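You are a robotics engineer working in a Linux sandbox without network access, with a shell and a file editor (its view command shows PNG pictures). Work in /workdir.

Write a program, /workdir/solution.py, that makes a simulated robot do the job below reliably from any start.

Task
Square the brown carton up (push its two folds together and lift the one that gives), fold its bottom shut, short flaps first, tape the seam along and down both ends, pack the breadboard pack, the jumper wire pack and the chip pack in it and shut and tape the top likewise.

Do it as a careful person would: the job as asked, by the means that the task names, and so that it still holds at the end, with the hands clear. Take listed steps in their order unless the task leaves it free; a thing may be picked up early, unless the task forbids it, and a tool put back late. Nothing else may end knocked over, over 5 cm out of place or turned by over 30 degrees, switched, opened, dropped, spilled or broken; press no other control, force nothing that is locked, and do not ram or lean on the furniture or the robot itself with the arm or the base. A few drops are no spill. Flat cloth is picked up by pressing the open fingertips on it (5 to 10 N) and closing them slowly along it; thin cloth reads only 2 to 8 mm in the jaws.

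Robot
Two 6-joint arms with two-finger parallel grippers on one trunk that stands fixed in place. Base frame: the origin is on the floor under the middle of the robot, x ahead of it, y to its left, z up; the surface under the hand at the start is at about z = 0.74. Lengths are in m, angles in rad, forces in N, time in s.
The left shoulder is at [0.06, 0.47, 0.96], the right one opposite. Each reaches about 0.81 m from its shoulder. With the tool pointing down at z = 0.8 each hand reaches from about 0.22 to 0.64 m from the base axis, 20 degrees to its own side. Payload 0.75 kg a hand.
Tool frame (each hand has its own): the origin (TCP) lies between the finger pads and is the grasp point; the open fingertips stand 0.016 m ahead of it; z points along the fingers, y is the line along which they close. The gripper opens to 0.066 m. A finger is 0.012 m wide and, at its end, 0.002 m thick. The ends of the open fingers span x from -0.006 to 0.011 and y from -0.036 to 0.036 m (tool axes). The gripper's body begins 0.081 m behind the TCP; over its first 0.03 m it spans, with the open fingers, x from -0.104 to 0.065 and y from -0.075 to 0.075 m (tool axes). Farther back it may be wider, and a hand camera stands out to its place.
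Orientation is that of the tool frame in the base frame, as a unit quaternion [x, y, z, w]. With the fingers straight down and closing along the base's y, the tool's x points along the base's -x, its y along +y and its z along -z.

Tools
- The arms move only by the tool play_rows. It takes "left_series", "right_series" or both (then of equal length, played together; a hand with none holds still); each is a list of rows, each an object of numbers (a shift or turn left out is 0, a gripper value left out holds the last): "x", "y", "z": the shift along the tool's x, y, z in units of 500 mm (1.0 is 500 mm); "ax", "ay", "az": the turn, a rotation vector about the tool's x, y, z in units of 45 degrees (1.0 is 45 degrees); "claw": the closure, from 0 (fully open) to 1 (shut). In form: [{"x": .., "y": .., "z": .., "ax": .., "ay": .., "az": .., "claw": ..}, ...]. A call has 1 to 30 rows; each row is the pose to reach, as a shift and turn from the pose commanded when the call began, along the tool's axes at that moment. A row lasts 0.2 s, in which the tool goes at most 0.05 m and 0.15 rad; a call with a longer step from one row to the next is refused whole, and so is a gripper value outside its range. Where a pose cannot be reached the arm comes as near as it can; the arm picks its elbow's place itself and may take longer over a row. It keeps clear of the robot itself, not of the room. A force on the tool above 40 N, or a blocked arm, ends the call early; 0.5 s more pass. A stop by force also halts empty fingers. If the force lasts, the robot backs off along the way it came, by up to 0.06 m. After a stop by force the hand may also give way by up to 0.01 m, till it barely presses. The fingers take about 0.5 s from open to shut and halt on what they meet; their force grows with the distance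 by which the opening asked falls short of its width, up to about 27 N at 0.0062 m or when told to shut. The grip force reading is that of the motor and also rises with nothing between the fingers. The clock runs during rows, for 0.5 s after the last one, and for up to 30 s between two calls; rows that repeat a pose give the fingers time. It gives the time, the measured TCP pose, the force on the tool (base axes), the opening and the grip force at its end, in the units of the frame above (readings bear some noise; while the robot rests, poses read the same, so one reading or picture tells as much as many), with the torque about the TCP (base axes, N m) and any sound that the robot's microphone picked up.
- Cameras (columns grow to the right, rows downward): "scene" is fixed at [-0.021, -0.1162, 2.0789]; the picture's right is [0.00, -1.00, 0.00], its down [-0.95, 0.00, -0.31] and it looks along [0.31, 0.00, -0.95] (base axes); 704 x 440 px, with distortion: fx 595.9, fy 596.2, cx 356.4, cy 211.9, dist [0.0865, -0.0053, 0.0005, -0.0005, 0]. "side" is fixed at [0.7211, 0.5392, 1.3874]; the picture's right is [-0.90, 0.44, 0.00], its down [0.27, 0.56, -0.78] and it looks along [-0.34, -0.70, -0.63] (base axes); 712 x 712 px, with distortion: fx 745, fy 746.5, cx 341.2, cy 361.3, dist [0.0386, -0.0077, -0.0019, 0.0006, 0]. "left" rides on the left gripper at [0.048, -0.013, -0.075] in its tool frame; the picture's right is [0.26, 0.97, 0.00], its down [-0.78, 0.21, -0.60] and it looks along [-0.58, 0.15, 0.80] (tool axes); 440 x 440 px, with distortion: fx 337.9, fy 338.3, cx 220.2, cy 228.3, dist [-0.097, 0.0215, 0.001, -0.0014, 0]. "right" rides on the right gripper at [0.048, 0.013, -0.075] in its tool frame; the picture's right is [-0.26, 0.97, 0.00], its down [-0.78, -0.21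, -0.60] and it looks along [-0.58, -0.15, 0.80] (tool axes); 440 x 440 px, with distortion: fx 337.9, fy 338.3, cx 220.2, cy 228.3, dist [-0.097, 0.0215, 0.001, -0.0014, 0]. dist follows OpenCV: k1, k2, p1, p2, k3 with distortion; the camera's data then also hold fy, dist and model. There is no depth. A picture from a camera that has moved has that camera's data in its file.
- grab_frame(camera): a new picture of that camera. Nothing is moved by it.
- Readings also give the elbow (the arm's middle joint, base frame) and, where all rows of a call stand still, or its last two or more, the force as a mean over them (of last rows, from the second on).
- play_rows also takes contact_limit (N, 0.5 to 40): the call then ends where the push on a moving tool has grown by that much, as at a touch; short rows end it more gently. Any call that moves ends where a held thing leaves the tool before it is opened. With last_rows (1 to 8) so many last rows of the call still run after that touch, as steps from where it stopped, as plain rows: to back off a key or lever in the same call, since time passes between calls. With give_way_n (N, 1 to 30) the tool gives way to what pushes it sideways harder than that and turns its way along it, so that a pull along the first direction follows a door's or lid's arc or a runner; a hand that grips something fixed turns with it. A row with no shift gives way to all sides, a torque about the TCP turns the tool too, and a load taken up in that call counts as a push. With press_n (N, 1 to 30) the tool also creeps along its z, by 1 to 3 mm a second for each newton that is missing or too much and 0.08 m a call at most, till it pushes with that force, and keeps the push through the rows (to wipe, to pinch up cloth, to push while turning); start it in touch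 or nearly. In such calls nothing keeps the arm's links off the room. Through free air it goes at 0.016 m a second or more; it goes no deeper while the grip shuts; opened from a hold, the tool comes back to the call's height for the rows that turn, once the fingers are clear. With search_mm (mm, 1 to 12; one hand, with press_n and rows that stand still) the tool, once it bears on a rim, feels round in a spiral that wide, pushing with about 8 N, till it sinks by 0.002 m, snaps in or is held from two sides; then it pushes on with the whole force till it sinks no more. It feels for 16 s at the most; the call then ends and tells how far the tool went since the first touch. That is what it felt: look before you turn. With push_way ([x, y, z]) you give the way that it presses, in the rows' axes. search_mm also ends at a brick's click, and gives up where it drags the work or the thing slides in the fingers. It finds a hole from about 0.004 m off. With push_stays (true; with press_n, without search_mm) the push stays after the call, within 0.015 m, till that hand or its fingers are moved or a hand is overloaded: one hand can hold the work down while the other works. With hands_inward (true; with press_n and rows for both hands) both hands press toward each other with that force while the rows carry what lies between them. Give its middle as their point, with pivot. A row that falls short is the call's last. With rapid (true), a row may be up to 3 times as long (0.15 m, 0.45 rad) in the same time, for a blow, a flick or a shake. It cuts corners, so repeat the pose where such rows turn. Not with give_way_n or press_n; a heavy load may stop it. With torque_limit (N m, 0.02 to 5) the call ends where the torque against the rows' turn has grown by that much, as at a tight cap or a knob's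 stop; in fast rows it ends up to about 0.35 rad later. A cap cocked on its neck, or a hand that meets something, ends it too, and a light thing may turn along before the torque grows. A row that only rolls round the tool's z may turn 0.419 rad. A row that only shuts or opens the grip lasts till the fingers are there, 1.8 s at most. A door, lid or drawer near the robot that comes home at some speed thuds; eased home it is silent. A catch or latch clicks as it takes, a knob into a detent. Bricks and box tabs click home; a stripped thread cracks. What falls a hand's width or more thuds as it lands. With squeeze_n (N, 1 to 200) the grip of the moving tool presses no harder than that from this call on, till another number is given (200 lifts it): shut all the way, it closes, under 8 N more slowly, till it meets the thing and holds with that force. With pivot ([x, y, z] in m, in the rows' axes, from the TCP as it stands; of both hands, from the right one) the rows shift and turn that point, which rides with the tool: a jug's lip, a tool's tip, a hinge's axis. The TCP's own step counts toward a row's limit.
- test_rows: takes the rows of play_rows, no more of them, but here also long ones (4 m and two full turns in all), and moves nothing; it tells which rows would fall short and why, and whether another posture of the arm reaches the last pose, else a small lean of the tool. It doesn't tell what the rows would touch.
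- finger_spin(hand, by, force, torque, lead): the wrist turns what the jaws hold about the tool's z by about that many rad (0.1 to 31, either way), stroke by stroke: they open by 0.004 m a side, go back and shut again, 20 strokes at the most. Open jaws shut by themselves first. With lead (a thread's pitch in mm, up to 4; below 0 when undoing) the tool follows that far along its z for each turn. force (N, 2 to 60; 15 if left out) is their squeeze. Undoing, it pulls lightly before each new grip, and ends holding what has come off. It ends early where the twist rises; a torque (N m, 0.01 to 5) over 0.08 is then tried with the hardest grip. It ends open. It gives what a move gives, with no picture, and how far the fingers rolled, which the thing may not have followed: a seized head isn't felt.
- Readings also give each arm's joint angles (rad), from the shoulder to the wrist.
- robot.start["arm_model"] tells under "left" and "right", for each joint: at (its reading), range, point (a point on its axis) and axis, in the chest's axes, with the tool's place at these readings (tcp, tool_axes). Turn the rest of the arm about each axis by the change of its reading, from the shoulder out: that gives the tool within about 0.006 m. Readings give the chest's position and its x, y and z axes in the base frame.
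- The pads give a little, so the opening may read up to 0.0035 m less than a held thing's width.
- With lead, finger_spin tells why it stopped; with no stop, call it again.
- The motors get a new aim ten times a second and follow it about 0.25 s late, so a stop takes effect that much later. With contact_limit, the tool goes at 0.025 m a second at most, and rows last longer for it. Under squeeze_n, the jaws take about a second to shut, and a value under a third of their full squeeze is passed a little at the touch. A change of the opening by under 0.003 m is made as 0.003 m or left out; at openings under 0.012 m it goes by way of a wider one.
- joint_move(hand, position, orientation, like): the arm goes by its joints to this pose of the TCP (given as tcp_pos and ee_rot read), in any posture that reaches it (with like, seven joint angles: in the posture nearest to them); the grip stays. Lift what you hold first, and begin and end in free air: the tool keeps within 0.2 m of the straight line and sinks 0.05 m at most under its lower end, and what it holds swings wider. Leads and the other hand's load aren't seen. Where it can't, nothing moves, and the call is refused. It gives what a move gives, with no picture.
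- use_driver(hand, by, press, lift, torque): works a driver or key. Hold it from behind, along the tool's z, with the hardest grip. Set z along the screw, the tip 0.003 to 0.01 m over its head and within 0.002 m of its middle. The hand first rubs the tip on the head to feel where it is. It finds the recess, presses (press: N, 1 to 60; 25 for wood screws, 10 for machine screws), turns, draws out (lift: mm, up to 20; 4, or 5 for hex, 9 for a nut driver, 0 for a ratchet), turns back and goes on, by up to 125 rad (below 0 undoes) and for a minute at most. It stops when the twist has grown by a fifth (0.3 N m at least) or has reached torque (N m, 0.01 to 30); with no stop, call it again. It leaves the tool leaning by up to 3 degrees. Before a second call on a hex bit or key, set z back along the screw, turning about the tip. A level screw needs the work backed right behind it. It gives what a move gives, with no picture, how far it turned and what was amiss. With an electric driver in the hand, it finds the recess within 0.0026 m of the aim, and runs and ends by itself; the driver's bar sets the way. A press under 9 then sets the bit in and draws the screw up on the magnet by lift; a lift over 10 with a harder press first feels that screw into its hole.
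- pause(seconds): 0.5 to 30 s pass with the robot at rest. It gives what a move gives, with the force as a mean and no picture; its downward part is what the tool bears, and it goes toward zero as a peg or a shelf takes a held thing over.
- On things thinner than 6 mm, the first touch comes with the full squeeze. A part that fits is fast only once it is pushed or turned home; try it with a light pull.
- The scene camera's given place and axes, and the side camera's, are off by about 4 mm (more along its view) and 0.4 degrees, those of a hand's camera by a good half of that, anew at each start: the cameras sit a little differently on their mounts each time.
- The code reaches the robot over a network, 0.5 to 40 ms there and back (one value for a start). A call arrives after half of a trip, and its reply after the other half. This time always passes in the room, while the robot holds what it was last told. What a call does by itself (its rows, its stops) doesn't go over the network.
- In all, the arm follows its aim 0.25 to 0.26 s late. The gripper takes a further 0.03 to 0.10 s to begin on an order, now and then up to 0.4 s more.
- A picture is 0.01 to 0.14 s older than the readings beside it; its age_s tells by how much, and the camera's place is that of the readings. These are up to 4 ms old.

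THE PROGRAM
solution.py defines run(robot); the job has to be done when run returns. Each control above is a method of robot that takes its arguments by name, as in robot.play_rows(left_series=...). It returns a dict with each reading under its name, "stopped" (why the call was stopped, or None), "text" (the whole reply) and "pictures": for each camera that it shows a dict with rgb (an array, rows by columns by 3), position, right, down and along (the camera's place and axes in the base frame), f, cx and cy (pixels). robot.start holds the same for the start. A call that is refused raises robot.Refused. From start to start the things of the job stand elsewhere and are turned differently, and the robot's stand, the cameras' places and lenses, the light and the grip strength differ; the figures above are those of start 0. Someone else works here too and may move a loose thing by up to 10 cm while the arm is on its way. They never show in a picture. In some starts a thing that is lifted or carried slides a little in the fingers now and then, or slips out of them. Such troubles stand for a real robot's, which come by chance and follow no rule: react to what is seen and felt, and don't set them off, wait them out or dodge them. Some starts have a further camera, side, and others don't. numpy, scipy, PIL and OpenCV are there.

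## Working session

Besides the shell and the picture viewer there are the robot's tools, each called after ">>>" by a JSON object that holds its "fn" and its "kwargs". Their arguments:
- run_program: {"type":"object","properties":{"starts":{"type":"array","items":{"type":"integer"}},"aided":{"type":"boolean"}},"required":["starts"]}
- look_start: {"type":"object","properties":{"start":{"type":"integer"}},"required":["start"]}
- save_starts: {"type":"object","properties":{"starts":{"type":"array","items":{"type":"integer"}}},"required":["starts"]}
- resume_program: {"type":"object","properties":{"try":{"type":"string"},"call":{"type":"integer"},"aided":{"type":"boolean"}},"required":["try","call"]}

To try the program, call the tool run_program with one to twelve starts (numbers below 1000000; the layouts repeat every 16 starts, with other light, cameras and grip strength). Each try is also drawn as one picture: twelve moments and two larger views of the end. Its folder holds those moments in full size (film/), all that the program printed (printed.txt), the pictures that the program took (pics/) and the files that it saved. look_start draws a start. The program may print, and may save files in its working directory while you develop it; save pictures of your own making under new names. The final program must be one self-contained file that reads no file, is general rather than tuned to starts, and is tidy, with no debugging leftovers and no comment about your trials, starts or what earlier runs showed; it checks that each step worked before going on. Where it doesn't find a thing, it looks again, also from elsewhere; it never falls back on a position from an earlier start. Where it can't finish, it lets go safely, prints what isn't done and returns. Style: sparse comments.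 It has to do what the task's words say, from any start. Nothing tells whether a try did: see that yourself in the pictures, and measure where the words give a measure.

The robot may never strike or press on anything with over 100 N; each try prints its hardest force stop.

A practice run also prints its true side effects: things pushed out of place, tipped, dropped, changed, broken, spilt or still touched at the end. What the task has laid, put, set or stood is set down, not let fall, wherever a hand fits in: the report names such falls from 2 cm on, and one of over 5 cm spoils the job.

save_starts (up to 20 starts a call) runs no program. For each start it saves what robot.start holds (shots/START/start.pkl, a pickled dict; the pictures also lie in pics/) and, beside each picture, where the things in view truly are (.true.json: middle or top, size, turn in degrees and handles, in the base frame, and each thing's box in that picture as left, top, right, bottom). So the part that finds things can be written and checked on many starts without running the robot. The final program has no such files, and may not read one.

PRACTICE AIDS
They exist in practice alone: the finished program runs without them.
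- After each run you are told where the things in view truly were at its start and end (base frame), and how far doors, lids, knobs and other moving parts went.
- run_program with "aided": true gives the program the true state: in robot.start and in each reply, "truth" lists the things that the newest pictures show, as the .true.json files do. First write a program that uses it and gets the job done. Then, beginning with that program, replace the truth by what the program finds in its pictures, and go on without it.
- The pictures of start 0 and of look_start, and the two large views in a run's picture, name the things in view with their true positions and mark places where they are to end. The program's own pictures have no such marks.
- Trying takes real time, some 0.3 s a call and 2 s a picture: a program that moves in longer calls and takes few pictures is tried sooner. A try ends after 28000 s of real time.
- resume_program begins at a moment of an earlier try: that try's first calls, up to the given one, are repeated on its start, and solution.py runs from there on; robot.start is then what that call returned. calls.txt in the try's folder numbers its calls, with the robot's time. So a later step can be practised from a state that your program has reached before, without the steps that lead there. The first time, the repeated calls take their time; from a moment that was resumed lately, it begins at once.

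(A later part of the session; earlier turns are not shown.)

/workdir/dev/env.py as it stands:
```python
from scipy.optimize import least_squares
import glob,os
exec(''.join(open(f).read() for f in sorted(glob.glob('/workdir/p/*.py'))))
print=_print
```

```bash
cd /workdir; ls; ls runs | tail -8; wc -l p/*.py; cat mk; cat dev/pv.py; cat dev/last.py; cat dev/lg.py
```

```text
dev
mk
mm
p
pics
runs
shots
solution.py
start0
v
060_start7
061_start7
062_start7
063_start7
064_start16
064_start17
064_start18
064_start19
  137 p/a_geo.py
  243 p/b_arms.py
  214 p/c_eye.py
  190 p/d_look.py
  195 p/e_packs.py
  247 p/m_job.py
   88 p/n_flaps.py
  155 p/o_tape.py
  119 p/q_job.py
  104 p/z_dev.py
 1692 total
#!/usr/bin/env python3
# mk EXPERIMENT.py [RUN MARK [AS]]: build a dev solution.py, optionally resuming at a mark of a run
import sys,glob,pickle,base64,zlib
a=sys.argv[1:]; res=None
if len(a)>1:
    R=glob.glob(f'/workdir/runs/{int(a[1]):03d}_*')[0]; n,st=pickle.load(open(R+'/marks.pkl','rb'))[a[2]]
    res=(a[-1],n,base64.b64encode(zlib.compress(st)).decode()); print('resume',R.split('/')[-1],n)
s=''.join(open(f).read() for f in sorted(glob.glob('/workdir/p/*.py')))+f'RESUME={res!r}\n'+open(a[0]).read()
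open('/workdir/solution.py','w').write(s)
# helpers to inspect logged pictures: exec this; R, L(og), J (state), views(cam)
import pickle,sys,io
exec(open('/workdir/dev/env.py').read())
def load(run=None):
    R=sorted(glob.glob('/workdir/runs/%s*'%(f'{run:03d}' if run else '')))[-1]
    L=pickle.load(open(R+'/log.pkl','rb')); M=pickle.load(open(R+'/marks.pkl','rb'))
    J=Job.__new__(Job); J.__dict__.update(_U(io.BytesIO(list(M.values())[-1][1])).load()); return L,J
def pics(L,J,cam,lo=0,hi=9999): return [(e[1],J.corrected(cam,View(e[4],J.cast.get(cam,0)),joints_of(e[3],cam) if cam in HANDS else None,J.errors.get(cam,np.zeros(6))),e[5]) for e in L if e[0]=='pic' and e[2]==cam and lo<=e[1]<=hi]
def show(v,model=None,kinds=(),ground='table'):
    im=np.clip(v.rgb[...,::-1],0,255).astype(np.uint8).copy()
    for k in kinds:
        o=v.outline(k,ground)
        for p in v.pixels(v.p+np.c_[o,np.ones(len(o))]@v.R.T): cv2.circle(im,tuple(map(int,p)),0,(255,0,255))
    for parts in (model or {}).values():
        for b in parts: cv2.polylines(im,[cv2.convexHull((v.pixels(b)*16).astype(np.int32))],True,(0,255,255),1,cv2.LINE_AA,4)
    return im
def save(ims,h=440): cv2.imwrite('/workdir/v/m.png',np.hstack([cv2.resize(i,(i.shape[1]*h//i.shape[0],h),interpolation=cv2.INTER_AREA) for i in ims]))
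# last.py size cols spec...: spec = cam:index[:x0,y0,w]; from the newest run (or RUN)
import cv2,numpy as np,glob,sys,os
R=sorted(glob.glob('/workdir/runs/%s*'%(os.environ.get('RUN','').zfill(3) if os.environ.get('RUN') else '')))[-1]+'/pics/'
S,C=int(sys.argv[1]),int(sys.argv[2]); ims=[]
for sp in sys.argv[3:]:
    p=sp.split(':'); fs=sorted(glob.glob(R+'*_'+p[0]+'.png'),key=lambda f:int(os.path.basename(f).split('_')[0]))
    fs=eval('fs[%s]'%p[1].replace('..',':')); fs=[fs] if isinstance(fs,str) else fs
    for f in fs:
        a=cv2.imread(f)
        if len(p)>2: x,y,w=map(int,p[2].split(',')); a=a[y:y+w,x:x+w]
        a=cv2.resize(a,(S,S),interpolation=cv2.INTER_CUBIC); cv2.putText(a,os.path.basename(f)[:-4],(3,14),0,0.5,(0,255,255),1); ims.append(a)
while len(ims)%C: ims.append(ims[0]*0)
cv2.imwrite('/workdir/v/m.png',np.vstack([np.hstack(ims[i:i+C]) for i in range(0,len(ims),C)]))
import sys; sys.path.insert(0,'/workdir/dev')
from util import *
R=os.environ.get('RUN') or sorted(glob.glob('/workdir/runs/*'))[-1]
f=lambda v:','.join(f'{x:.0f}' for x in v)
for e in pickle.load(open(R+'/log.pkl','rb')):
    if e[0]!='move' or not int(sys.argv[2])<=e[3]<=int(sys.argv[3]): continue
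    _,cmd,r,n,aim=e; s=f"{n}"
    for h in HANDS:
        if h[0] in sys.argv[1]:
            p=V(*r[h+'_tcp_pos']); Q=Rot.from_quat(r[h+'_ee_rot']).as_matrix(); at,Ra,tip=aim[h]
            s+=f" |{h[0]} {f((p+Q@tip)*1000)} e {f((p+Q@tip-at)*1000)} r {f(np.degrees(rlog(Q@Ra.T)))} P {f(-V(*r[h+'_contact_force']))} w{r[h+'_width']*1000:.0f}"
    if 'c' in sys.argv[1]:
        for t in sorted(r.get('truth',[]),key=lambda t:t['name']):
            k=''.join(w[0] for w in t['name'].split()[2:])
            if t['name']=='brown carton': s+=f" |{f(V(*t['centre'])*1000)} y{t['yaw']:.0f} t{t['tilt']}"
            elif 'now' in t and (k=='lw' or (k[-1]=='f' and abs(t['now'])>1.9)): s+=f" {k}={t['now']:.0f}"
    print(s,(r['stopped'] or '')[:40])
```

```bash
cd /workdir; cat p/a_geo.py p/b_arms.py
```

```text
import copy
import math
from contextlib import suppress
from functools import partial
from itertools import product

import cv2
import numpy as np
from scipy import ndimage
from scipy.spatial import KDTree
from scipy.spatial.transform import Rotation as Rot

HANDS = ("left", "right")
SIDE = {"left": 1.0, "right": -1.0}
TABLE, BENCH, PLATFORM = 0.74, 0.8, 0.83
DOWN = np.diag([-1.0, 1.0, -1.0])


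def V(*a):
    return np.array(a, float)


X, Y, UP = V(1, 0, 0), V(0, 1, 0), V(0, 0, 1)


def unit(v):
    return np.asarray(v, float) / np.linalg.norm(v)


def rv(v):
    return Rot.from_rotvec(v).as_matrix()


def rlog(R):
    return Rot.from_matrix(R).as_rotvec()


def turn(axis, a):
    c, s = math.cos(a), math.sin(a)
    if axis == 0:
        return np.array([[1, 0, 0], [0, c, -s], [0, s, c]])
    if axis == 1:
        return np.array([[c, 0, s], [0, 1, 0], [-s, 0, c]])
    return np.array([[c, -s, 0], [s, c, 0], [0, 0, 1]])


def Rx(deg):
    return turn(0, math.radians(deg))


def Ry(deg):
    return turn(1, math.radians(deg))


def Rz(deg):
    return turn(2, math.radians(deg))


def cos(deg):
    return math.cos(math.radians(deg))


def sin(deg):
    return math.sin(math.radians(deg))


def tan(deg):
    return math.tan(math.radians(deg))


def frame(z, y):
    z = unit(z)
    y = unit(y - z * np.dot(y, z))
    return np.column_stack([np.cross(y, z), y, z])


def leaning(h, tilt):
    """The hand points down and leans out to its own side."""
    return Rx(-SIDE[h] * tilt) @ DOWN


# Arm kinematics

SHOULDER = {"left": V(0.06, 0.47, 0.96), "right": V(0.06, -0.47, 0.96)}
UPPER, BENT, FORE, HAND, REACH = math.hypot(0.3, 0.06), math.atan2(0.06, 0.3), 0.3, 0.2, 0.599
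LIMITS = np.array([[-3.05, 3.05], [-1.81, 1.22], [0.04, 3.1], [-3.05, 3.05], [-1.83, 2.19], [-3.05, 3.05]])
TOOL0 = np.array([[0, 0, 1.0], [0, 1, 0], [-1, 0, 0]])


def joints_of(reply, h):
    q, s = reply[h + "_joint angles"], -SIDE[h]
    return V(s * q[0], q[1], q[3], s * q[4], q[5], s * q[6])


def chain(h, q):
    """The joints' axes, points on them, and the tool's pose."""
    R1 = turn(2, q[0])
    elbow = SHOULDER[h] + R1 @ turn(1, q[1]) @ V(0.06, 0, 0.3)
    R3 = R1 @ turn(1, q[1] + q[2] - math.pi / 2)
    wrist = elbow + R3[:, 0] * FORE
    R4 = R3 @ turn(0, q[3])
    R = R4 @ turn(1, q[4]) @ turn(0, q[5]) @ TOOL0
    axes = np.array([UP, R1[:, 1], R1[:, 1], R3[:, 0], R4[:, 1], R[:, 2]])
    points = np.array([SHOULDER[h], SHOULDER[h], elbow, wrist, wrist, wrist])
    return axes, points, wrist + R[:, 2] * HAND, R


def fk(h, q):
    return chain(h, q)[2:]


def postures(h, p, R):
    w = p - R[:, 2] * HAND - SHOULDER[h]
    r, d = math.hypot(w[0], w[1]), np.linalg.norm(w)
    if not 0.1 < d < UPPER + FORE - 1e-4:
        return []
    q1 = math.atan2(w[1], w[0])
    q2 = math.atan2(r, w[2]) - math.acos((UPPER ** 2 + d * d - FORE ** 2) / (2 * UPPER * d)) - BENT
    q3 = math.acos((d * d - UPPER ** 2 - FORE ** 2) / (2 * UPPER * FORE)) + BENT
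    M = (turn(2, q1) @ turn(1, q2 + q3 - math.pi / 2)).T @ R @ TOOL0.T
    return [V(q1, q2, q3, math.atan2(s * M[1, 0], -s * M[2, 0]), s * math.acos(np.clip(M[0, 0], -1, 1)),
              math.atan2(s * M[0, 1], s * M[0, 2])) for s in (1, -1)]


def ik(h, p, R, near):
    return min(postures(h, p, R), key=lambda q: np.abs(q - near).sum(), default=None)


def posture(h, p, R, bend=1):
    """The joint angles for a pose, with the wrist bent to the given side."""
    return next((q for q in postures(h, p, R) if q[4] * bend > 0), None)


def margin(q):
    return -9.0 if q is None else float(min((q - LIMITS[:, 0]).min(), (LIMITS[:, 1] - q).min()))


# Moving the arms

SAG = V(0, -0.0135, -0.0095, 0, 0, 0)
RUB = 0.85 * V(0.0027, 0.0115, 0.0095, 0.0035, 0.0035, 0.003)
STIFF = V(70, 225, 225, 70, 130, 9)


class Trouble(Exception):
    pass


def capped(v, most):
    return v * min(1.0, most / max(np.linalg.norm(v), 1e-9))


class Arm:
    """What one arm is to do: its point `tip` (tool axes) belongs at `at`, turned as `R`, and pushes with `press`.
    `lead` and `twist` are small corrections learnt from the readings."""

    def __init__(self, side, reply):
        self.side = side
        self.offsets, self.base, self.tip = np.zeros(6), np.zeros(3), np.zeros(3)
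        self.read(reply)
        self.restart(self.q)

    def restart(self, q):
        self.goal, self.drift = q, np.zeros(6)
        self.cmd, self.aim = fk(self.side, q - self.offsets), self.fk(q)
        self.at, self.R = self.aim[0] + self.aim[1] @ self.tip, self.aim[1]
        self.lead, self.twist, self.press, self.pressed = np.zeros((4, 3))
        self.yields = False

    def read(self, reply):
        h = self.side
        told = joints_of(reply, h)
        self.q = told + self.offsets
        self.tcp, self.axes = self.fk(self.q)
        self.tcp = self.tcp + reply[h + "_tcp_pos"] - fk(h, told)[0]
        self.push = -V(*reply[h + "_contact_force"])
        self.width = reply[h + "_width"]

    def fk(self, q):
        p, R = fk(self.side, q)
        return p + self.base, R

    def posture(self, p, R, bend=1):
        return posture(self.side, p - self.base, R, bend)

    def margin(self, q):
        return -9.0 if q is None else min(margin(q), margin(q - self.offsets))

    @property
    def pos(self):
        return self.tcp + self.axes @ self.tip

    def use(self, tip):
        self.at = self.at + self.R @ (tip - self.tip)
        self.lead = self.lead + (rv(self.twist) - np.eye(3)) @ self.R @ (tip - self.tip)
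        self.tip = tip

    def pose(self):
        """The TCP's pose; where the arm is too short, the hand leans toward the shoulder."""
        at, R = self.at + self.lead, rv(self.twist) @ self.R
        for _ in range(50):
            hand = R @ (self.tip + UP * HAND)
            back = SHOULDER[self.side] + self.base - at + hand
            if np.linalg.norm(back) < REACH:
                break
            R = rv(unit(np.cross(back, hand)) * 0.005) @ R
        return at - R @ self.tip, R

    def order(self, p, R, press):
        """The command that brings the soft joints to this pose against sag, friction and the push."""
        q = ik(self.side, p - self.base, R, self.goal)
        if self.margin(q) < 0.03 or np.abs(q - self.goal).max() > 0.9:
            raise Trouble(f"the {self.side} arm cannot reach {np.round(p, 3)}")
        self.drift = np.clip(self.drift + (q - self.goal) / 0.002, -1, 1)
        self.goal, self.aim, self.pressed = q, (p, R), press
        axes, points = chain(self.side, q)[:2]
        bend = np.cross(axes, p - self.base + R @ self.tip - points) @ press / STIFF
        return fk(self.side, q - self.offsets + SAG + RUB * self.drift + bend)

    def trim(self, by_force=True, gain=0.7, most=0.007):
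        """Correct by the last reading: by the place, and along the push by the force."""
        miss, along = self.at - self.pos, np.zeros(3)
        if self.yields:
            way = unit(self.press)
            lack = ((self.pressed - self.push) @ way) * (0.0017 - 0.0011 * way[2] ** 2) * by_force
            along = way * np.clip(self.lead @ way + gain * np.clip(lack, -0.012, 0.012), -0.03, 0.03)
            self.lead, miss = self.lead - way * (self.lead @ way), miss - way * (miss @ way)
        self.lead = along + capped(self.lead + gain * miss, most)
        self.twist = capped(self.twist + gain * rlog(self.R @ self.axes.T), 0.04)

    def rebase(self):
        """Take the place reached as the aim, with the command unchanged."""
        self.lead, self.at = self.lead + self.at - self.pos, self.pos

    def relax(self):
        self.at = self.pos
        self.lead, self.twist, self.press = np.zeros((3, 3))


class Arms:
    def __init__(self, robot):
        self.robot = robot
        self.arm = {h: Arm(h, robot.start) for h in HANDS}
        self.left, self.right = self.arm["left"], self.arm["right"]
        self.heard = ""

    def take(self, reply):
        self.reply = reply
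        self.heard += reply.get("heard") or ""
        for a in self.arm.values():
            a.read(reply)

    def play(self, paths, **options):
        """paths: hand -> one (position, axes, claw) for each row."""
        n = max(map(len, paths.values()))
        trial = {h: copy.copy(self.arm[h]) for h in paths}
        orders = {h: [] for h in paths}
        for k in range(n):
            legs, parts = {}, 1
            for h, a in trial.items():
                p, R, claw = paths[h][min(k, len(paths[h]) - 1)]
                (p0, R0), a.cmd = a.cmd, a.order(p, R, a.pressed + (a.press - a.pressed) / min(n - k, max(3 - k, 1)))
                legs[h] = (p0, R0, a.cmd[0] - p0, rlog(R0.T @ a.cmd[1]), claw)
                parts = max(parts, math.ceil(np.linalg.norm(legs[h][2]) / 0.048), math.ceil(np.linalg.norm(legs[h][3]) / 0.145))
            for h, (p0, R0, shift, spin, claw) in legs.items():
                orders[h] += [(p0 + shift * s, R0 @ rv(spin * s), claw) for s in np.arange(1, parts + 1) / parts]
        n = max(map(len, orders.values()))
        for i in range(0, n, 30):
            series = {}
            for h, path in orders.items():
                a = self.arm[h]
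                p0, R0 = a.cmd
                rows = series[h + "_series"] = []
                for p, R, claw in path[i:i + 30]:
                    step = np.r_[R0.T @ (p - p0) / 0.5, rlog(R0.T @ R) / (math.pi / 4)]
                    rows.append(dict(zip(("x", "y", "z", "ax", "ay", "az"), map(float, step))))
                    if claw is not None:
                        rows[-1]["claw"] = float(claw)
                a.cmd, a.goal, a.aim, a.drift, a.pressed = (p, R), trial[h].goal, trial[h].aim, trial[h].drift, trial[h].pressed
            self.take(self.robot.play_rows(**series, **options))
            if self.reply["stopped"]:
                for h in paths:
                    self.arm[h].restart(self.arm[h].q)
                raise Trouble(f"a move was stopped: {self.reply['stopped']}")
        for h in paths:
            a = self.arm[h]
            if np.abs(a.q - a.goal).max() > 1:
                a.restart(a.q)
                raise Trouble(f"the {h} arm did not follow")

    def go(self, ways, step=0.035, hold=0, **options):
        """ways: hand -> waypoint or list of them, each (place, axes, claw); None keeps. Hands go in step."""
        ways = {h: w if isinstance(w, list) else [w] for h, w in ways.items()}
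        paths = {h: [] for h in ways}
        last = {h: self.arm[h].aim for h in ways}
        for k in range(max(map(len, ways.values()))):
            legs, n = {}, 1
            for h, way in ways.items():
                a = self.arm[h]
                at, R, claw = (*way[min(k, len(way) - 1)], None, None, None)[:3]
                a.at, a.R = a.at if at is None else at, a.R if R is None else R
                (p0, R0), (p1, R1) = last[h], a.pose()
                legs[h] = (p0 + R0 @ a.tip, p1 + R1 @ a.tip, R0, rlog(R0.T @ R1), claw)
                far = max(np.linalg.norm(p1 - p0), np.linalg.norm(legs[h][1] - legs[h][0]))
                n = max(n, math.ceil(far / step), math.ceil(np.linalg.norm(legs[h][3]) / min(0.11, 6 * step)))
                last[h] = (p1, R1)
            for h, (t0, t1, R0, spin, claw) in legs.items():
                for s in np.arange(1, n + 1) / n:
                    R = R0 @ rv(spin * s)
                    paths[h].append((t0 + (t1 - t0) * s - R @ self.arm[h].tip, R, claw))
        self.play({h: path + path[-1:] * hold for h, path in paths.items()}, **options)

    def steer(self, ways, push={}, brace={}, step=0.02, by_force=True, **options):
        """Like go, after a correction by the last reading. push: hand -> force that it is to keep up,
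        brace: hand -> force that it is to bear in its place."""
        for h in ways:
            a = self.arm[h]
            a.press, a.yields = push.get(h, brace.get(h, np.zeros(3))), h in push
            a.trim(by_force)
        self.go(ways, step, **options)

    def settle(self, hands=HANDS, within=0.0015, push={}, tries=4):
        for _ in range(tries):
            off = []
            for h in hands:
                a = self.arm[h]
                miss = a.at - a.pos
                if h in push:
                    way = unit(push[h])
                    miss += way * ((np.linalg.norm(push[h]) - a.push @ way) * 0.0008 - miss @ way)
                off.append(np.linalg.norm(miss))
            if max(off) < within:
                return
            self.steer({h: () for h in hands}, push)

    def feel(self, hands, way=-UP, force=5.0, far=0.04, step=0.003):
        """Creep on till each hand bears on something; gives the places, None for no touch."""
        rest = {h: self.arm[h].push @ way for h in hands}
        found = {}
        for _ in range(math.ceil(far / step)):
            self.go({h: (self.arm[h].at + way * step,) for h in hands if h not in found})
            found.update({h: self.arm[h].pos for h in hands if h not in found and self.arm[h].push @ way > rest[h] + force})
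            if len(found) == len(hands):
                break
        return {h: found.get(h) for h in hands}

    def swing(self, goals, hold=0, bend=1):
        """Go by the joints through free air. goals: hand -> (place, axes, claw)."""
        spans, n = {}, 1
        for h, goal in goals.items():
            a = self.arm[h]
            a.relax()
            a.at, a.R, claw = (*goal, None)[:3]
            q1 = a.posture(*a.pose(), bend)
            if a.margin(q1) < 0.03:
                raise Trouble(f"the {h} arm cannot reach {np.round(a.at, 3)}")
            q0 = a.goal
            spans[h] = (q0, q1, claw)
            poses = [fk(h, q0 + (q1 - q0) * s) for s in np.linspace(0, 1, 21)]
            for (p0, R0), (p1, R1) in zip(poses, poses[1:]):
                n = max(n, math.ceil(20 * np.linalg.norm(p1 - p0) / 0.04), math.ceil(20 * np.linalg.norm(rlog(R0.T @ R1)) / 0.12))
        paths = {h: [] for h in goals}
        for h, (q0, q1, claw) in spans.items():
            lowest = min(fk(h, q0)[0][2], fk(h, q1)[0][2])
            for k in range(1, n + hold + 1):
                q = q0 + (q1 - q0) * min(k / n, 1)
                p, R = fk(h, q)
                raised = ik(h, V(*p[:2], max(p[2], lowest)), R, q)
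                paths[h].append((*self.arm[h].fk(q if raised is None else np.r_[raised[:3], q[3:]]), claw))
        self.play(paths)

    def travel(self, h, q):
        """A joint move, which also sets the commanded pose anew."""
        a, s = self.arm[h], -SIDE[h]
        told = q - a.offsets
        p, R = fk(h, told)
        like = V(s * told[0], told[1], 0, told[2], s * told[3], told[4], s * told[5])
        self.take(self.robot.joint_move(hand=h, position=p.tolist(), orientation=Rot.from_matrix(R).as_quat().tolist(),
                                        like=like.tolist()))
        a.restart(q)
```

```bash
cd /workdir; cat p/c_eye.py p/d_look.py
```

```text
# Seeing: things are told by their tint (log red/green, log blue/green) and placed by their outline against the table

TINT = {"table": V(-0.24, -0.28), "bench": V(-0.04, 0.07), "card": V(0.27, -0.45), "roll": V(0.45, -0.9),
        "red": V(0.8, -0.25), "blue": V(-0.4, 0.35), "green": V(-0.7, -0.6)}
RANGE = {"table": ((-0.42, -0.45), (-0.1, -0.12)), "bench": ((-0.15, -0.04), (0.04, 0.19)),
         "card": ((0.17, -0.7), (0.42, -0.33)), "roll": ((0.33, -2), (0.75, -0.74)),
         "red": ((0.7, -0.6), (3, 0.2)), "blue": ((-2, 0.24), (-0.2, 2)), "green": ((-3, -2), (-0.55, -0.42))}
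CUBE = np.array([[a, b, c] for a in (-0.5, 0.5) for b in (-0.5, 0.5) for c in (-0.5, 0.5)])
CELL, BLEED = 0.002, 0.3
GRID = np.dstack(np.meshgrid(np.arange(0.12, 0.78, CELL), np.arange(-0.7, 0.7, CELL), indexing="ij"))


def grown(mask, n):
    return cv2.dilate(mask.astype(np.uint8), cv2.getStructuringElement(cv2.MORPH_ELLIPSE, (2 * n + 1, 2 * n + 1))) > 0


class View:
    def __init__(self, picture, cast=0.0):
        self.p = V(*picture["position"])
        self.R = Rot.from_matrix(np.column_stack([picture[k] for k in ("right", "down", "along")])).as_matrix()
        self.f = picture["f"]
        self.K = np.array([[self.f, 0, picture["cx"]], [0, picture.get("fy", self.f), picture["cy"]], [0, 0, 1]])
        self.dist = V(*picture.get("dist", [0] * 5))
        self.rgb = cv2.GaussianBlur(np.asarray(picture["rgb"], np.float32), (0, 0), 0.7) + 4
        self.tint = np.log(self.rgb[..., ::2] / self.rgb[..., 1:2]) - cast
        table = self.mask("table")
        more = np.median(self.tint[table], 0) - TINT["table"] if table.mean() > 0.08 else 0.0
        self.tint, self.cast = self.tint - more, cast + more

    def moved(self, R, shift):
        """The same picture, with the camera turned about its middle and shifted."""
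        view = copy.copy(self)
        view.R, view.p = R @ self.R, self.p + shift
        return view

    def mask(self, kind):
        low, high = RANGE[kind]
        return ndimage.binary_opening(((self.tint > low) & (self.tint < high)).all(-1), np.ones((2, 2)))

    def ideal(self, pixels):
        """Pixels as directions (x, y, 1) in the camera's axes."""
        if not len(pixels):
            return np.zeros((0, 2))
        return cv2.undistortPoints(np.asarray(pixels, float).reshape(-1, 1, 2), self.K, self.dist).reshape(-1, 2)

    def flat(self, points):
        local = (points - self.p) @ self.R
        return local[..., :2] / np.maximum(local[..., 2:], 0.02)

    def pixels(self, points):
        xy = self.flat(points)
        r2 = np.minimum((xy ** 2).sum(-1, keepdims=True), 1.5)
        return xy * (1 + self.dist[0] * r2 + self.dist[1] * r2 ** 2) * np.diag(self.K)[:2] + self.K[:2, 2]

    def at_height(self, xy, z):
        rays = np.c_[xy, np.ones(len(xy))] @ self.R.T
        return self.p + rays * ((z - self.p[2]) / np.minimum(rays[:, 2:], -0.01))

    def plan(self, kind, z):
        """The mask of this kind on the grid, as if all lay at the height z."""
        pixels = self.pixels(np.dstack([GRID, np.full(GRID.shape[:2], z)])).astype(np.float32)
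        return cv2.remap(self.mask(kind).astype(np.uint8), pixels, None, cv2.INTER_NEAREST) > 0

    def outline(self, kind, ground="table"):
        way = TINT[kind] - TINT[ground]
        level = (self.tint - TINT[ground]) @ way / (way @ way) - 0.5
        both = grown(self.mask(kind), 2) & grown(self.mask(ground), 2)
        found = []
        for dx, dy in ((1, 0), (0, 1)):
            ahead = np.roll(level, (-dy, -dx), (0, 1))
            y, x = np.nonzero((both & (level * ahead < 0))[:-1, :-1])
            part = level[y, x] / (level[y, x] - ahead[y, x])
            found.append(np.c_[x + dx * part, y + dy * part])
        return self.ideal(np.vstack(found))

    def gaps(self, outline, parts):
        """How far, in pixels, each point of an outline lies outside a model made of convex parts."""
        gaps = np.full(len(outline), 9.0)
        for corners in self.flat(parts):
            hull = corners[cv2.convexHull(corners.astype(np.float32), returnPoints=False)[:, 0]]
            sides = np.roll(hull, -1, 0) - hull
            normals = sides[:, ::-1] * (1, -1) / (np.hypot(*sides.T)[:, None] + 1e-12)
            gaps = np.minimum(gaps, (normals @ outline.T - (normals * hull).sum(1)[:, None]).max(0))
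        return gaps * self.f - BLEED

    def traced(self, corners, outline):
        """The share of a convex part's edge along which the outline runs."""
        hull = cv2.convexHull(self.flat(corners).astype(np.float32))[:, 0]
        sides = np.roll(hull, -1, 0) - hull
        edge = np.vstack([p + side * np.linspace(0, 1, 1 + min(int(np.hypot(*side) * self.f / 2), 300), False)[:, None]
                          for p, side in zip(hull, sides)])
        shown = (np.abs(edge * self.f) < self.K[:2, 2]).all(1).mean()
        near = max(2 / self.f, 0.002 / np.linalg.norm(corners.mean(0) - self.p))
        return (KDTree(outline).query(edge)[0] < near).mean() / max(shown, 0.7) if len(outline) else 0.0

    def fills(self, corners, kind):
        """Whether this kind covers much of a convex part, and ends with it."""
        inside = np.zeros(self.tint.shape[:2], np.uint8)
        cv2.fillConvexPoly(inside, cv2.convexHull(np.round(self.pixels(corners)).astype(np.int32)), 1)
        mask, n = self.mask(kind), max(2, round(inside.sum() ** 0.5 / 12))
        rim = grown(inside, 3 * n) & ~grown(inside, n)
        return inside.any() and mask[inside > 0].mean() > 0.15 and mask[rim].mean() < 0.05


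def blobs(mask, join=0):
    """The grid points of each patch in a mask, the largest first."""
    labels, n = ndimage.label(grown(mask, join))
    return sorted((GRID[(labels == k + 1) & mask] for k in range(n)), key=len, reverse=True)


def rectangle(points):
    """The middle, the sides and the long side's turn of the smallest rectangle round the points."""
    middle, sides, angle = cv2.minAreaRect(points.astype(np.float32))
    return V(*middle), V(max(sides), min(sides)), angle + 90 * (sides[0] < sides[1])


def wrapped(angle, period=180):
    return (angle + period / 2) % period - period / 2


def sightings(views, model, gate, ground="table"):
    """For each view and kind, the outline within `gate` metres of the model's."""
    found = []
    for k, view in enumerate(views):
        for kind, parts in model.items():
            outline = view.outline(kind, ground)
            near = np.abs(view.gaps(outline, parts)) < gate * view.f / np.linalg.norm(parts.mean((0, 1)) - view.p)
            found.append((k, kind, outline[near][::1 + near.sum() // 300]))
    return found


def misfit(views, seen, model):
    return np.concatenate([views[k].gaps(outline, model[kind]) for k, kind, outline in seen])


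def fitted(views, model, start, doubt, gate=0.02, ground="table"):
    """The values that make the model's outline fit the views, and how many points agree."""
    seen = sightings(views, model(*start), gate, ground)
    values = solve(lambda x: misfit(views, seen, model(*x)), V(*start), V(*doubt))
    return values, int((np.abs(misfit(views, seen, model(*values))) < 1.5).sum())


def block(middle, axes, size):
    return middle + CUBE * size @ axes.T


def solve(errors, start, doubt, scales=(12, 6, 3, 2, 1, 1, 1)):
    """A robust fit. errors(x) gives pixels; doubt is how far each value may be from its start."""
    x, ones = np.zeros(len(start)), np.eye(len(start))
    for scale in scales:
        e = errors(start + x * doubt)
        slopes = np.array([errors(start + (x + 0.002 * one) * doubt) - e for one in ones]) / 0.002
        step = np.zeros(len(x))
        for _ in range(4):
            weighed = slopes * 0.2 / (scale ** 2 + (e + step @ slopes) ** 2)
            step = -np.linalg.solve(weighed @ slopes.T + ones, weighed @ e + x)
        x += step
    return start + x * doubt


# The things

LONG, SHORT, HIGH, FLAP, BOARD = 0.2, 0.14, 0.101, 0.07, 0.0037
SLOT = 0.004


def carton(middle, axes, shear=90, bottom=(0, 0, 0, 0), top=(0, 0, 0, 0)):
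    """Its twelve panels. axes: from bottom to top, along the long walls, from the front wall to the back one.
    Flap angles go front, right, back, left."""
    slant = SHORT * V(0, -cos(shear), sin(shear)) / 2
    corners = [Y * LONG / 2 - slant, -Y * LONG / 2 - slant, -Y * LONG / 2 + slant, Y * LONG / 2 + slant]
    parts = []
    for k in range(4):
        side = corners[(k + 1) % 4] - corners[k]
        width, along = np.linalg.norm(side), unit(side)
        out = V(0, -along[2], along[1])
        centre = corners[k] + side / 2 + out * BOARD / 2
        parts.append(block(centre, np.array([X, along, out]).T, (HIGH, width, BOARD)))
        for end, angle in ((-X, bottom[k]), (X, top[k])):
            way, face = end * cos(angle) - out * sin(angle), out * cos(angle) + end * sin(angle)
            hinge = centre + end * (HIGH / 2 + 0.001 - BOARD * (k % 2))
            parts.append(block(hinge + way * FLAP / 2, np.array([way, along, face]).T, (FLAP, width - 2 * SLOT, BOARD)))
    return middle + np.array(parts) @ axes.T


def lying(x, y, yaw, shear=2.2):
    """The carton on its front wall, whose middle is at x, y."""
    W = Rz(yaw)
    return {"card": carton(V(x, y, TABLE + BOARD) + W @ V(0, -cos(shear), sin(shear)) * SHORT / 2, W, shear)}


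PACKS = {"breadboard pack": ("blue", V(0.092, 0.057, 0.02)), "jumper wire pack": ("red", V(0.086, 0.044, 0.026)),
         "chip pack": ("green", V(0.064, 0.042, 0.024))}


class Pack:
    """A pack as it lies: its middle, its turn, and its length, width and height."""

    def __init__(self, name, middle, yaw, size):
        self.name, self.middle, self.yaw, self.size = name, middle, yaw, size
        self.ground = middle[2] - size[2] / 2

    def depth(self, points):
        """How far the points are inside it."""
        return (self.size / 2 - np.abs((points - self.middle) @ Rz(self.yaw))).min(-1)


def gun(x, y, yaw):
    """The lying tape gun's roll, whose middle is at x, y, and its handle."""
    roll = [V(0.054 * cos(a), 0.054 * sin(a), z) for a in range(0, 360, 10) for z in (0.005, 0.054)]
    handle = block(V(-0.1243, -0.0258, 0.0295), np.eye(3), (0.128, 0.021, 0.028))
    return {kind: V(x, y, TABLE) + np.array([part]) @ Rz(yaw).T for kind, part in (("roll", roll), ("red", handle))}


# Looking for things, and learning the errors of the arms and cameras

REST = {"left": V(0.24, 0.27, 1.06), "right": V(0.24, -0.45, 1.06)}
EYE = V(0.048, 0, -0.075)
SIGHT = unit(V(-0.42, 0, 0.91))
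SURVEY = {"left": (V(0.3, 0.1, TABLE), V(0.5, 0.1, TABLE), V(0.4, -0.1, TABLE), V(0.36, 0.42, BENCH)),
          "right": (V(0.4, -0.48, TABLE), V(0.3, -0.3, TABLE), V(0.45, -0.2, TABLE))}
ON_BENCH = (GRID[..., 1] > 0.22) & (GRID[..., 0] < 0.53)
ARM_DOUBT = np.r_[0.02, 0.007, 0.01, 0.06, 0.06, 0.06, [0.003] * 3, [0.004] * 3, [0.002] * 3]


def tour(postures, start, n):
    """n postures that differ much from each other, in a short order."""
    apart = lambda a, b: np.linalg.norm((a - b) * (2, 2, 2, 1, 1, 0.7))
    chosen, way = postures[:1], [start]
    while len(chosen) < min(n, len(postures)):
        chosen.append(max(postures, key=lambda q: min(apart(q, other) for other in chosen)))
    while chosen:
        way.append(chosen.pop(int(np.argmin([apart(q, way[-1]) for q in chosen]))))
    return way[1:]


class Seeing(Arms):
    def __init__(self, robot):
        super().__init__(robot)
        self.errors = {"left": np.zeros(15), "right": np.zeros(15), "scene": np.zeros(6)}
        self.cast = {}

    def rest(self, hands=HANDS):
        for h in hands:
            self.arm[h].use(np.zeros(3))
        self.swing({h: (REST[h], DOWN, 0) for h in hands})

    def raw(self, camera):
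        view = View(self.robot.grab_frame(camera=camera)["pictures"][camera], self.cast.get(camera, 0.0))
        self.cast[camera] = view.cast
        return camera, view, joints_of(self.reply, camera) if camera in HANDS else None

    @staticmethod
    def base_shift(h, errors):
        """The readings are nearly right with the arm straight ahead."""
        ahead = posture(h, V(0.4, SHOULDER[h][1], 0.85), DOWN)
        return errors[6:9] + fk(h, ahead)[0] - fk(h, ahead + errors[:6])[0]

    def corrected(self, camera, view, q, errors):
        """errors of a hand: joint offsets, base shift, camera turn, camera shift; else turn and shift."""
        if q is None:
            return view.moved(rv(errors[:3]), errors[3:])
        (p0, R0), (p1, R1) = fk(camera, q), fk(camera, q + errors[:6])
        place = p1 + self.base_shift(camera, errors) + R1 @ (R0.T @ (view.p - p0) + errors[12:])
        return view.moved(R1 @ rv(errors[9:12]) @ R0.T, place - view.p)

    def look(self, camera="scene"):
        return self.corrected(*self.raw(camera), self.errors[camera])

    def vantages(self, h, target, distances=(0.3,)):
        """Postures, in free air, from which the hand's camera sees the target; the upright ones first."""
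        a, found = self.arm[h], []
        for tilt, pitch, spin, far in product((10, 25, 40, 55), (0, -20, 20), (0, 40, -40, 80, -80, 120, -120), distances):
            R = Rx(-SIDE[h] * tilt) @ Ry(pitch) @ Rz(-SIDE[h] * spin) @ DOWN
            p = target - R @ (EYE + SIGHT * far)
            q, wrist = a.posture(p, R), p - R[:, 2] * HAND
            if (a.margin(q) > 0.25 and q[4] > 0.35 and abs(q[3]) < 1.7 and 0.2 < p[0] < 0.52 and p[2] > 0.87
                    and min(p[1], wrist[1]) > -0.52 and (R @ SIGHT)[2] < -0.6):
                found.append(q)
        return found

    def peer(self, h, q):
        self.arm[h].use(np.zeros(3))
        self.swing({h: (*self.arm[h].fk(q), 0)}, hold=2)

    def around(self, middle, u, hands=HANDS):
        """Views of the carton from its ends and from above."""
        goals = {}
        for h in hands:
            a, target = self.arm[h], middle + SIDE[h] * u * 0.03
            poses = [a.fk(q) for q in self.vantages(h, target, (0.33,))]
            goals[h] = (*max(poses, key=lambda pose: -pose[1] @ SIGHT @ (SIDE[h] * u + UP), default=(REST[h], DOWN)), 0)
            a.use(np.zeros(3))
        self.swing(goals, hold=2)
        views = [self.look(h) for h in hands]
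        self.rest(hands)
        return views + [self.look()]

    def unmoved(self, carton):
        """A last look before the hands touch the carton."""
        view = self.look()
        gaps = np.abs(misfit([view], sightings([view], carton.model(), 0.11), carton.model()))
        if (gaps > 4).sum() > 30 + 0.25 * len(gaps):
            raise Trouble("the carton has been moved")

    def search(self, what, spot, hands=HANDS):
        """spot(view) finds the thing or gives None. Looks from above first, then with the hands."""
        found = spot(self.look())
        for h in hands:
            if found is not None:
                break
            for target in SURVEY[h]:
                for q in self.vantages(h, target)[:found is None]:
                    self.peer(h, q)
                    found = spot(self.look(h))
                    found = spot(self.look()) if found is None else found
            self.rest([h])
        if found is None:
            raise Trouble(f"the {what} is not to be seen")
        return found

    @staticmethod
    def spot_card(view):
        """The carton's rough place and turn, whichever way it stands."""
        for points in blobs(view.plan("card", 0.83) | view.plan("roll", 0.83), 3)[:1]:
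            if len(points) > 3000:
                middle, _, angle = rectangle(points)
                return middle, wrapped(angle - 15, 90) + 15

    @staticmethod
    def spot_flat(view):
        for points in blobs(view.plan("card", TABLE + 0.01), 2)[:1]:
            middle, sides, angle = rectangle(points)
            if np.abs(sides - (0.34, 0.24)).max() < 0.05:
                yaw = wrapped(angle - 90)
                return fitted([view], lying, (*middle + Rz(yaw)[:2, 1] * SHORT / 2, yaw), (0.02, 0.02, 5))[0]

    @staticmethod
    def spot_gun(view):
        handles = view.plan("red", TABLE + 0.04)
        for points in blobs(view.plan("roll", TABLE + 0.05) & (GRID[..., 0] < 0.66), 2)[:2]:
            if len(points) > 700:
                (x, y), _ = cv2.minEnclosingCircle(points[np.linalg.norm(points - np.median(points, 0), axis=1) < 0.07].astype(np.float32))
                red = np.c_[GRID[handles] - (x, y), np.zeros(handles.sum())]
                covered = lambda yaw: (np.abs(red @ Rz(yaw) - V(-0.125, -0.026, 0)) < (0.06, 0.015, 1)).all(1).sum()
                yaw = max(range(-180, 180, 5), key=covered)
                pose = fitted([view], gun, (x, y, yaw), (0.02, 0.02, 10))[0]
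                shares = [view.traced(parts[0], view.outline(kind)) for kind, parts in gun(*pose).items()]
                if min(shares) > 0.2 and sum(shares) > 0.7:
                    return pose

    @staticmethod
    def spot_pack(name, view):
        kind, size = PACKS[name]
        best, found = 0.4, None
        for ground, z in (("table", TABLE), ("bench", BENCH)):
            seen = view.plan(kind, z + size[2]) & (ON_BENCH if ground == "bench" else GRID[..., 1] < 0.24)
            for points in blobs(seen, 7)[:4]:
                middle, sides, yaw = rectangle(points)
                if len(points) < 60 or sides[0] > size[0] + 0.05:
                    continue
                for lie in (size, size[[0, 2, 1]], size[[1, 2, 0]]):
                    model = lambda x, y, turn: {kind: block(V(x, y, z + lie[2] / 2), Rz(turn), lie)[None]}
                    for start in (yaw, yaw + 90):
                        (x, y, turn), _ = fitted([view], model, (*middle, start), (0.015, 0.015, 20), 0.03, ground)
                        corners = model(x, y, turn)[kind][0]
                        score = view.traced(corners, view.outline(kind, ground)) * (1 if lie is size else 0.8)
                        if score > best and view.fills(corners, kind):
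                            best, found = score, Pack(name, V(x, y, z + lie[2] / 2), turn, lie)
                    if best > 0.6:
                        break
        return found

    def calibrate(self):
        """Both hands look at the flat carton from many sides; what makes all views agree is the errors."""
        for _ in range(3):
            flat = self.search("flat carton", self.spot_flat)
            middle = V(*flat[:2], TABLE) - Rz(flat[2])[:, 1] * SHORT / 2
            shots = []
            for h in HANDS:
                for q in tour(self.vantages(h, middle + SIDE[h] * Y * 0.05, (0.23, 0.31)), self.arm[h].q, 9):
                    self.peer(h, q)
                    shots.append(self.raw(h))
                self.rest([h])
            shots.append(self.raw("scene"))
            again = self.spot_flat(self.corrected(*shots[-1], self.errors["scene"]))
            if again is None or np.abs((again - flat) / (0.004, 0.004, 1)).max() > 1:
                continue
            parts = lambda x: {"left": x[3:18], "right": x[18:33], "scene": x[33:]}
            views = lambda x: [self.corrected(*shot, parts(x)[shot[0]]) for shot in shots]
            x, doubt = np.r_[flat, np.zeros(36)], np.r_[0.02, 0.02, 3, ARM_DOUBT, ARM_DOUBT, [0.007] * 3, [0.005] * 3]
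            seen = sightings(views(x), lying(*flat), 0.06)
            x = solve(lambda x: misfit(views(x), seen, lying(*x[:3])), x, doubt, (40, 30, 20, 12, 6, 3, 2, 1, 1, 1))
            good = (np.abs(misfit(views(x), seen, lying(*x[:3]))) < 1.5).mean()
            if good > 0.7:
                self.errors = parts(x)
                for h, a in self.arm.items():
                    a.offsets, a.base = self.errors[h][:6], self.base_shift(h, self.errors[h])
                    a.read(self.reply)
                    self.travel(h, a.posture(REST[h], DOWN))
                return
        raise Trouble("the cameras do not agree on where the carton is")
```

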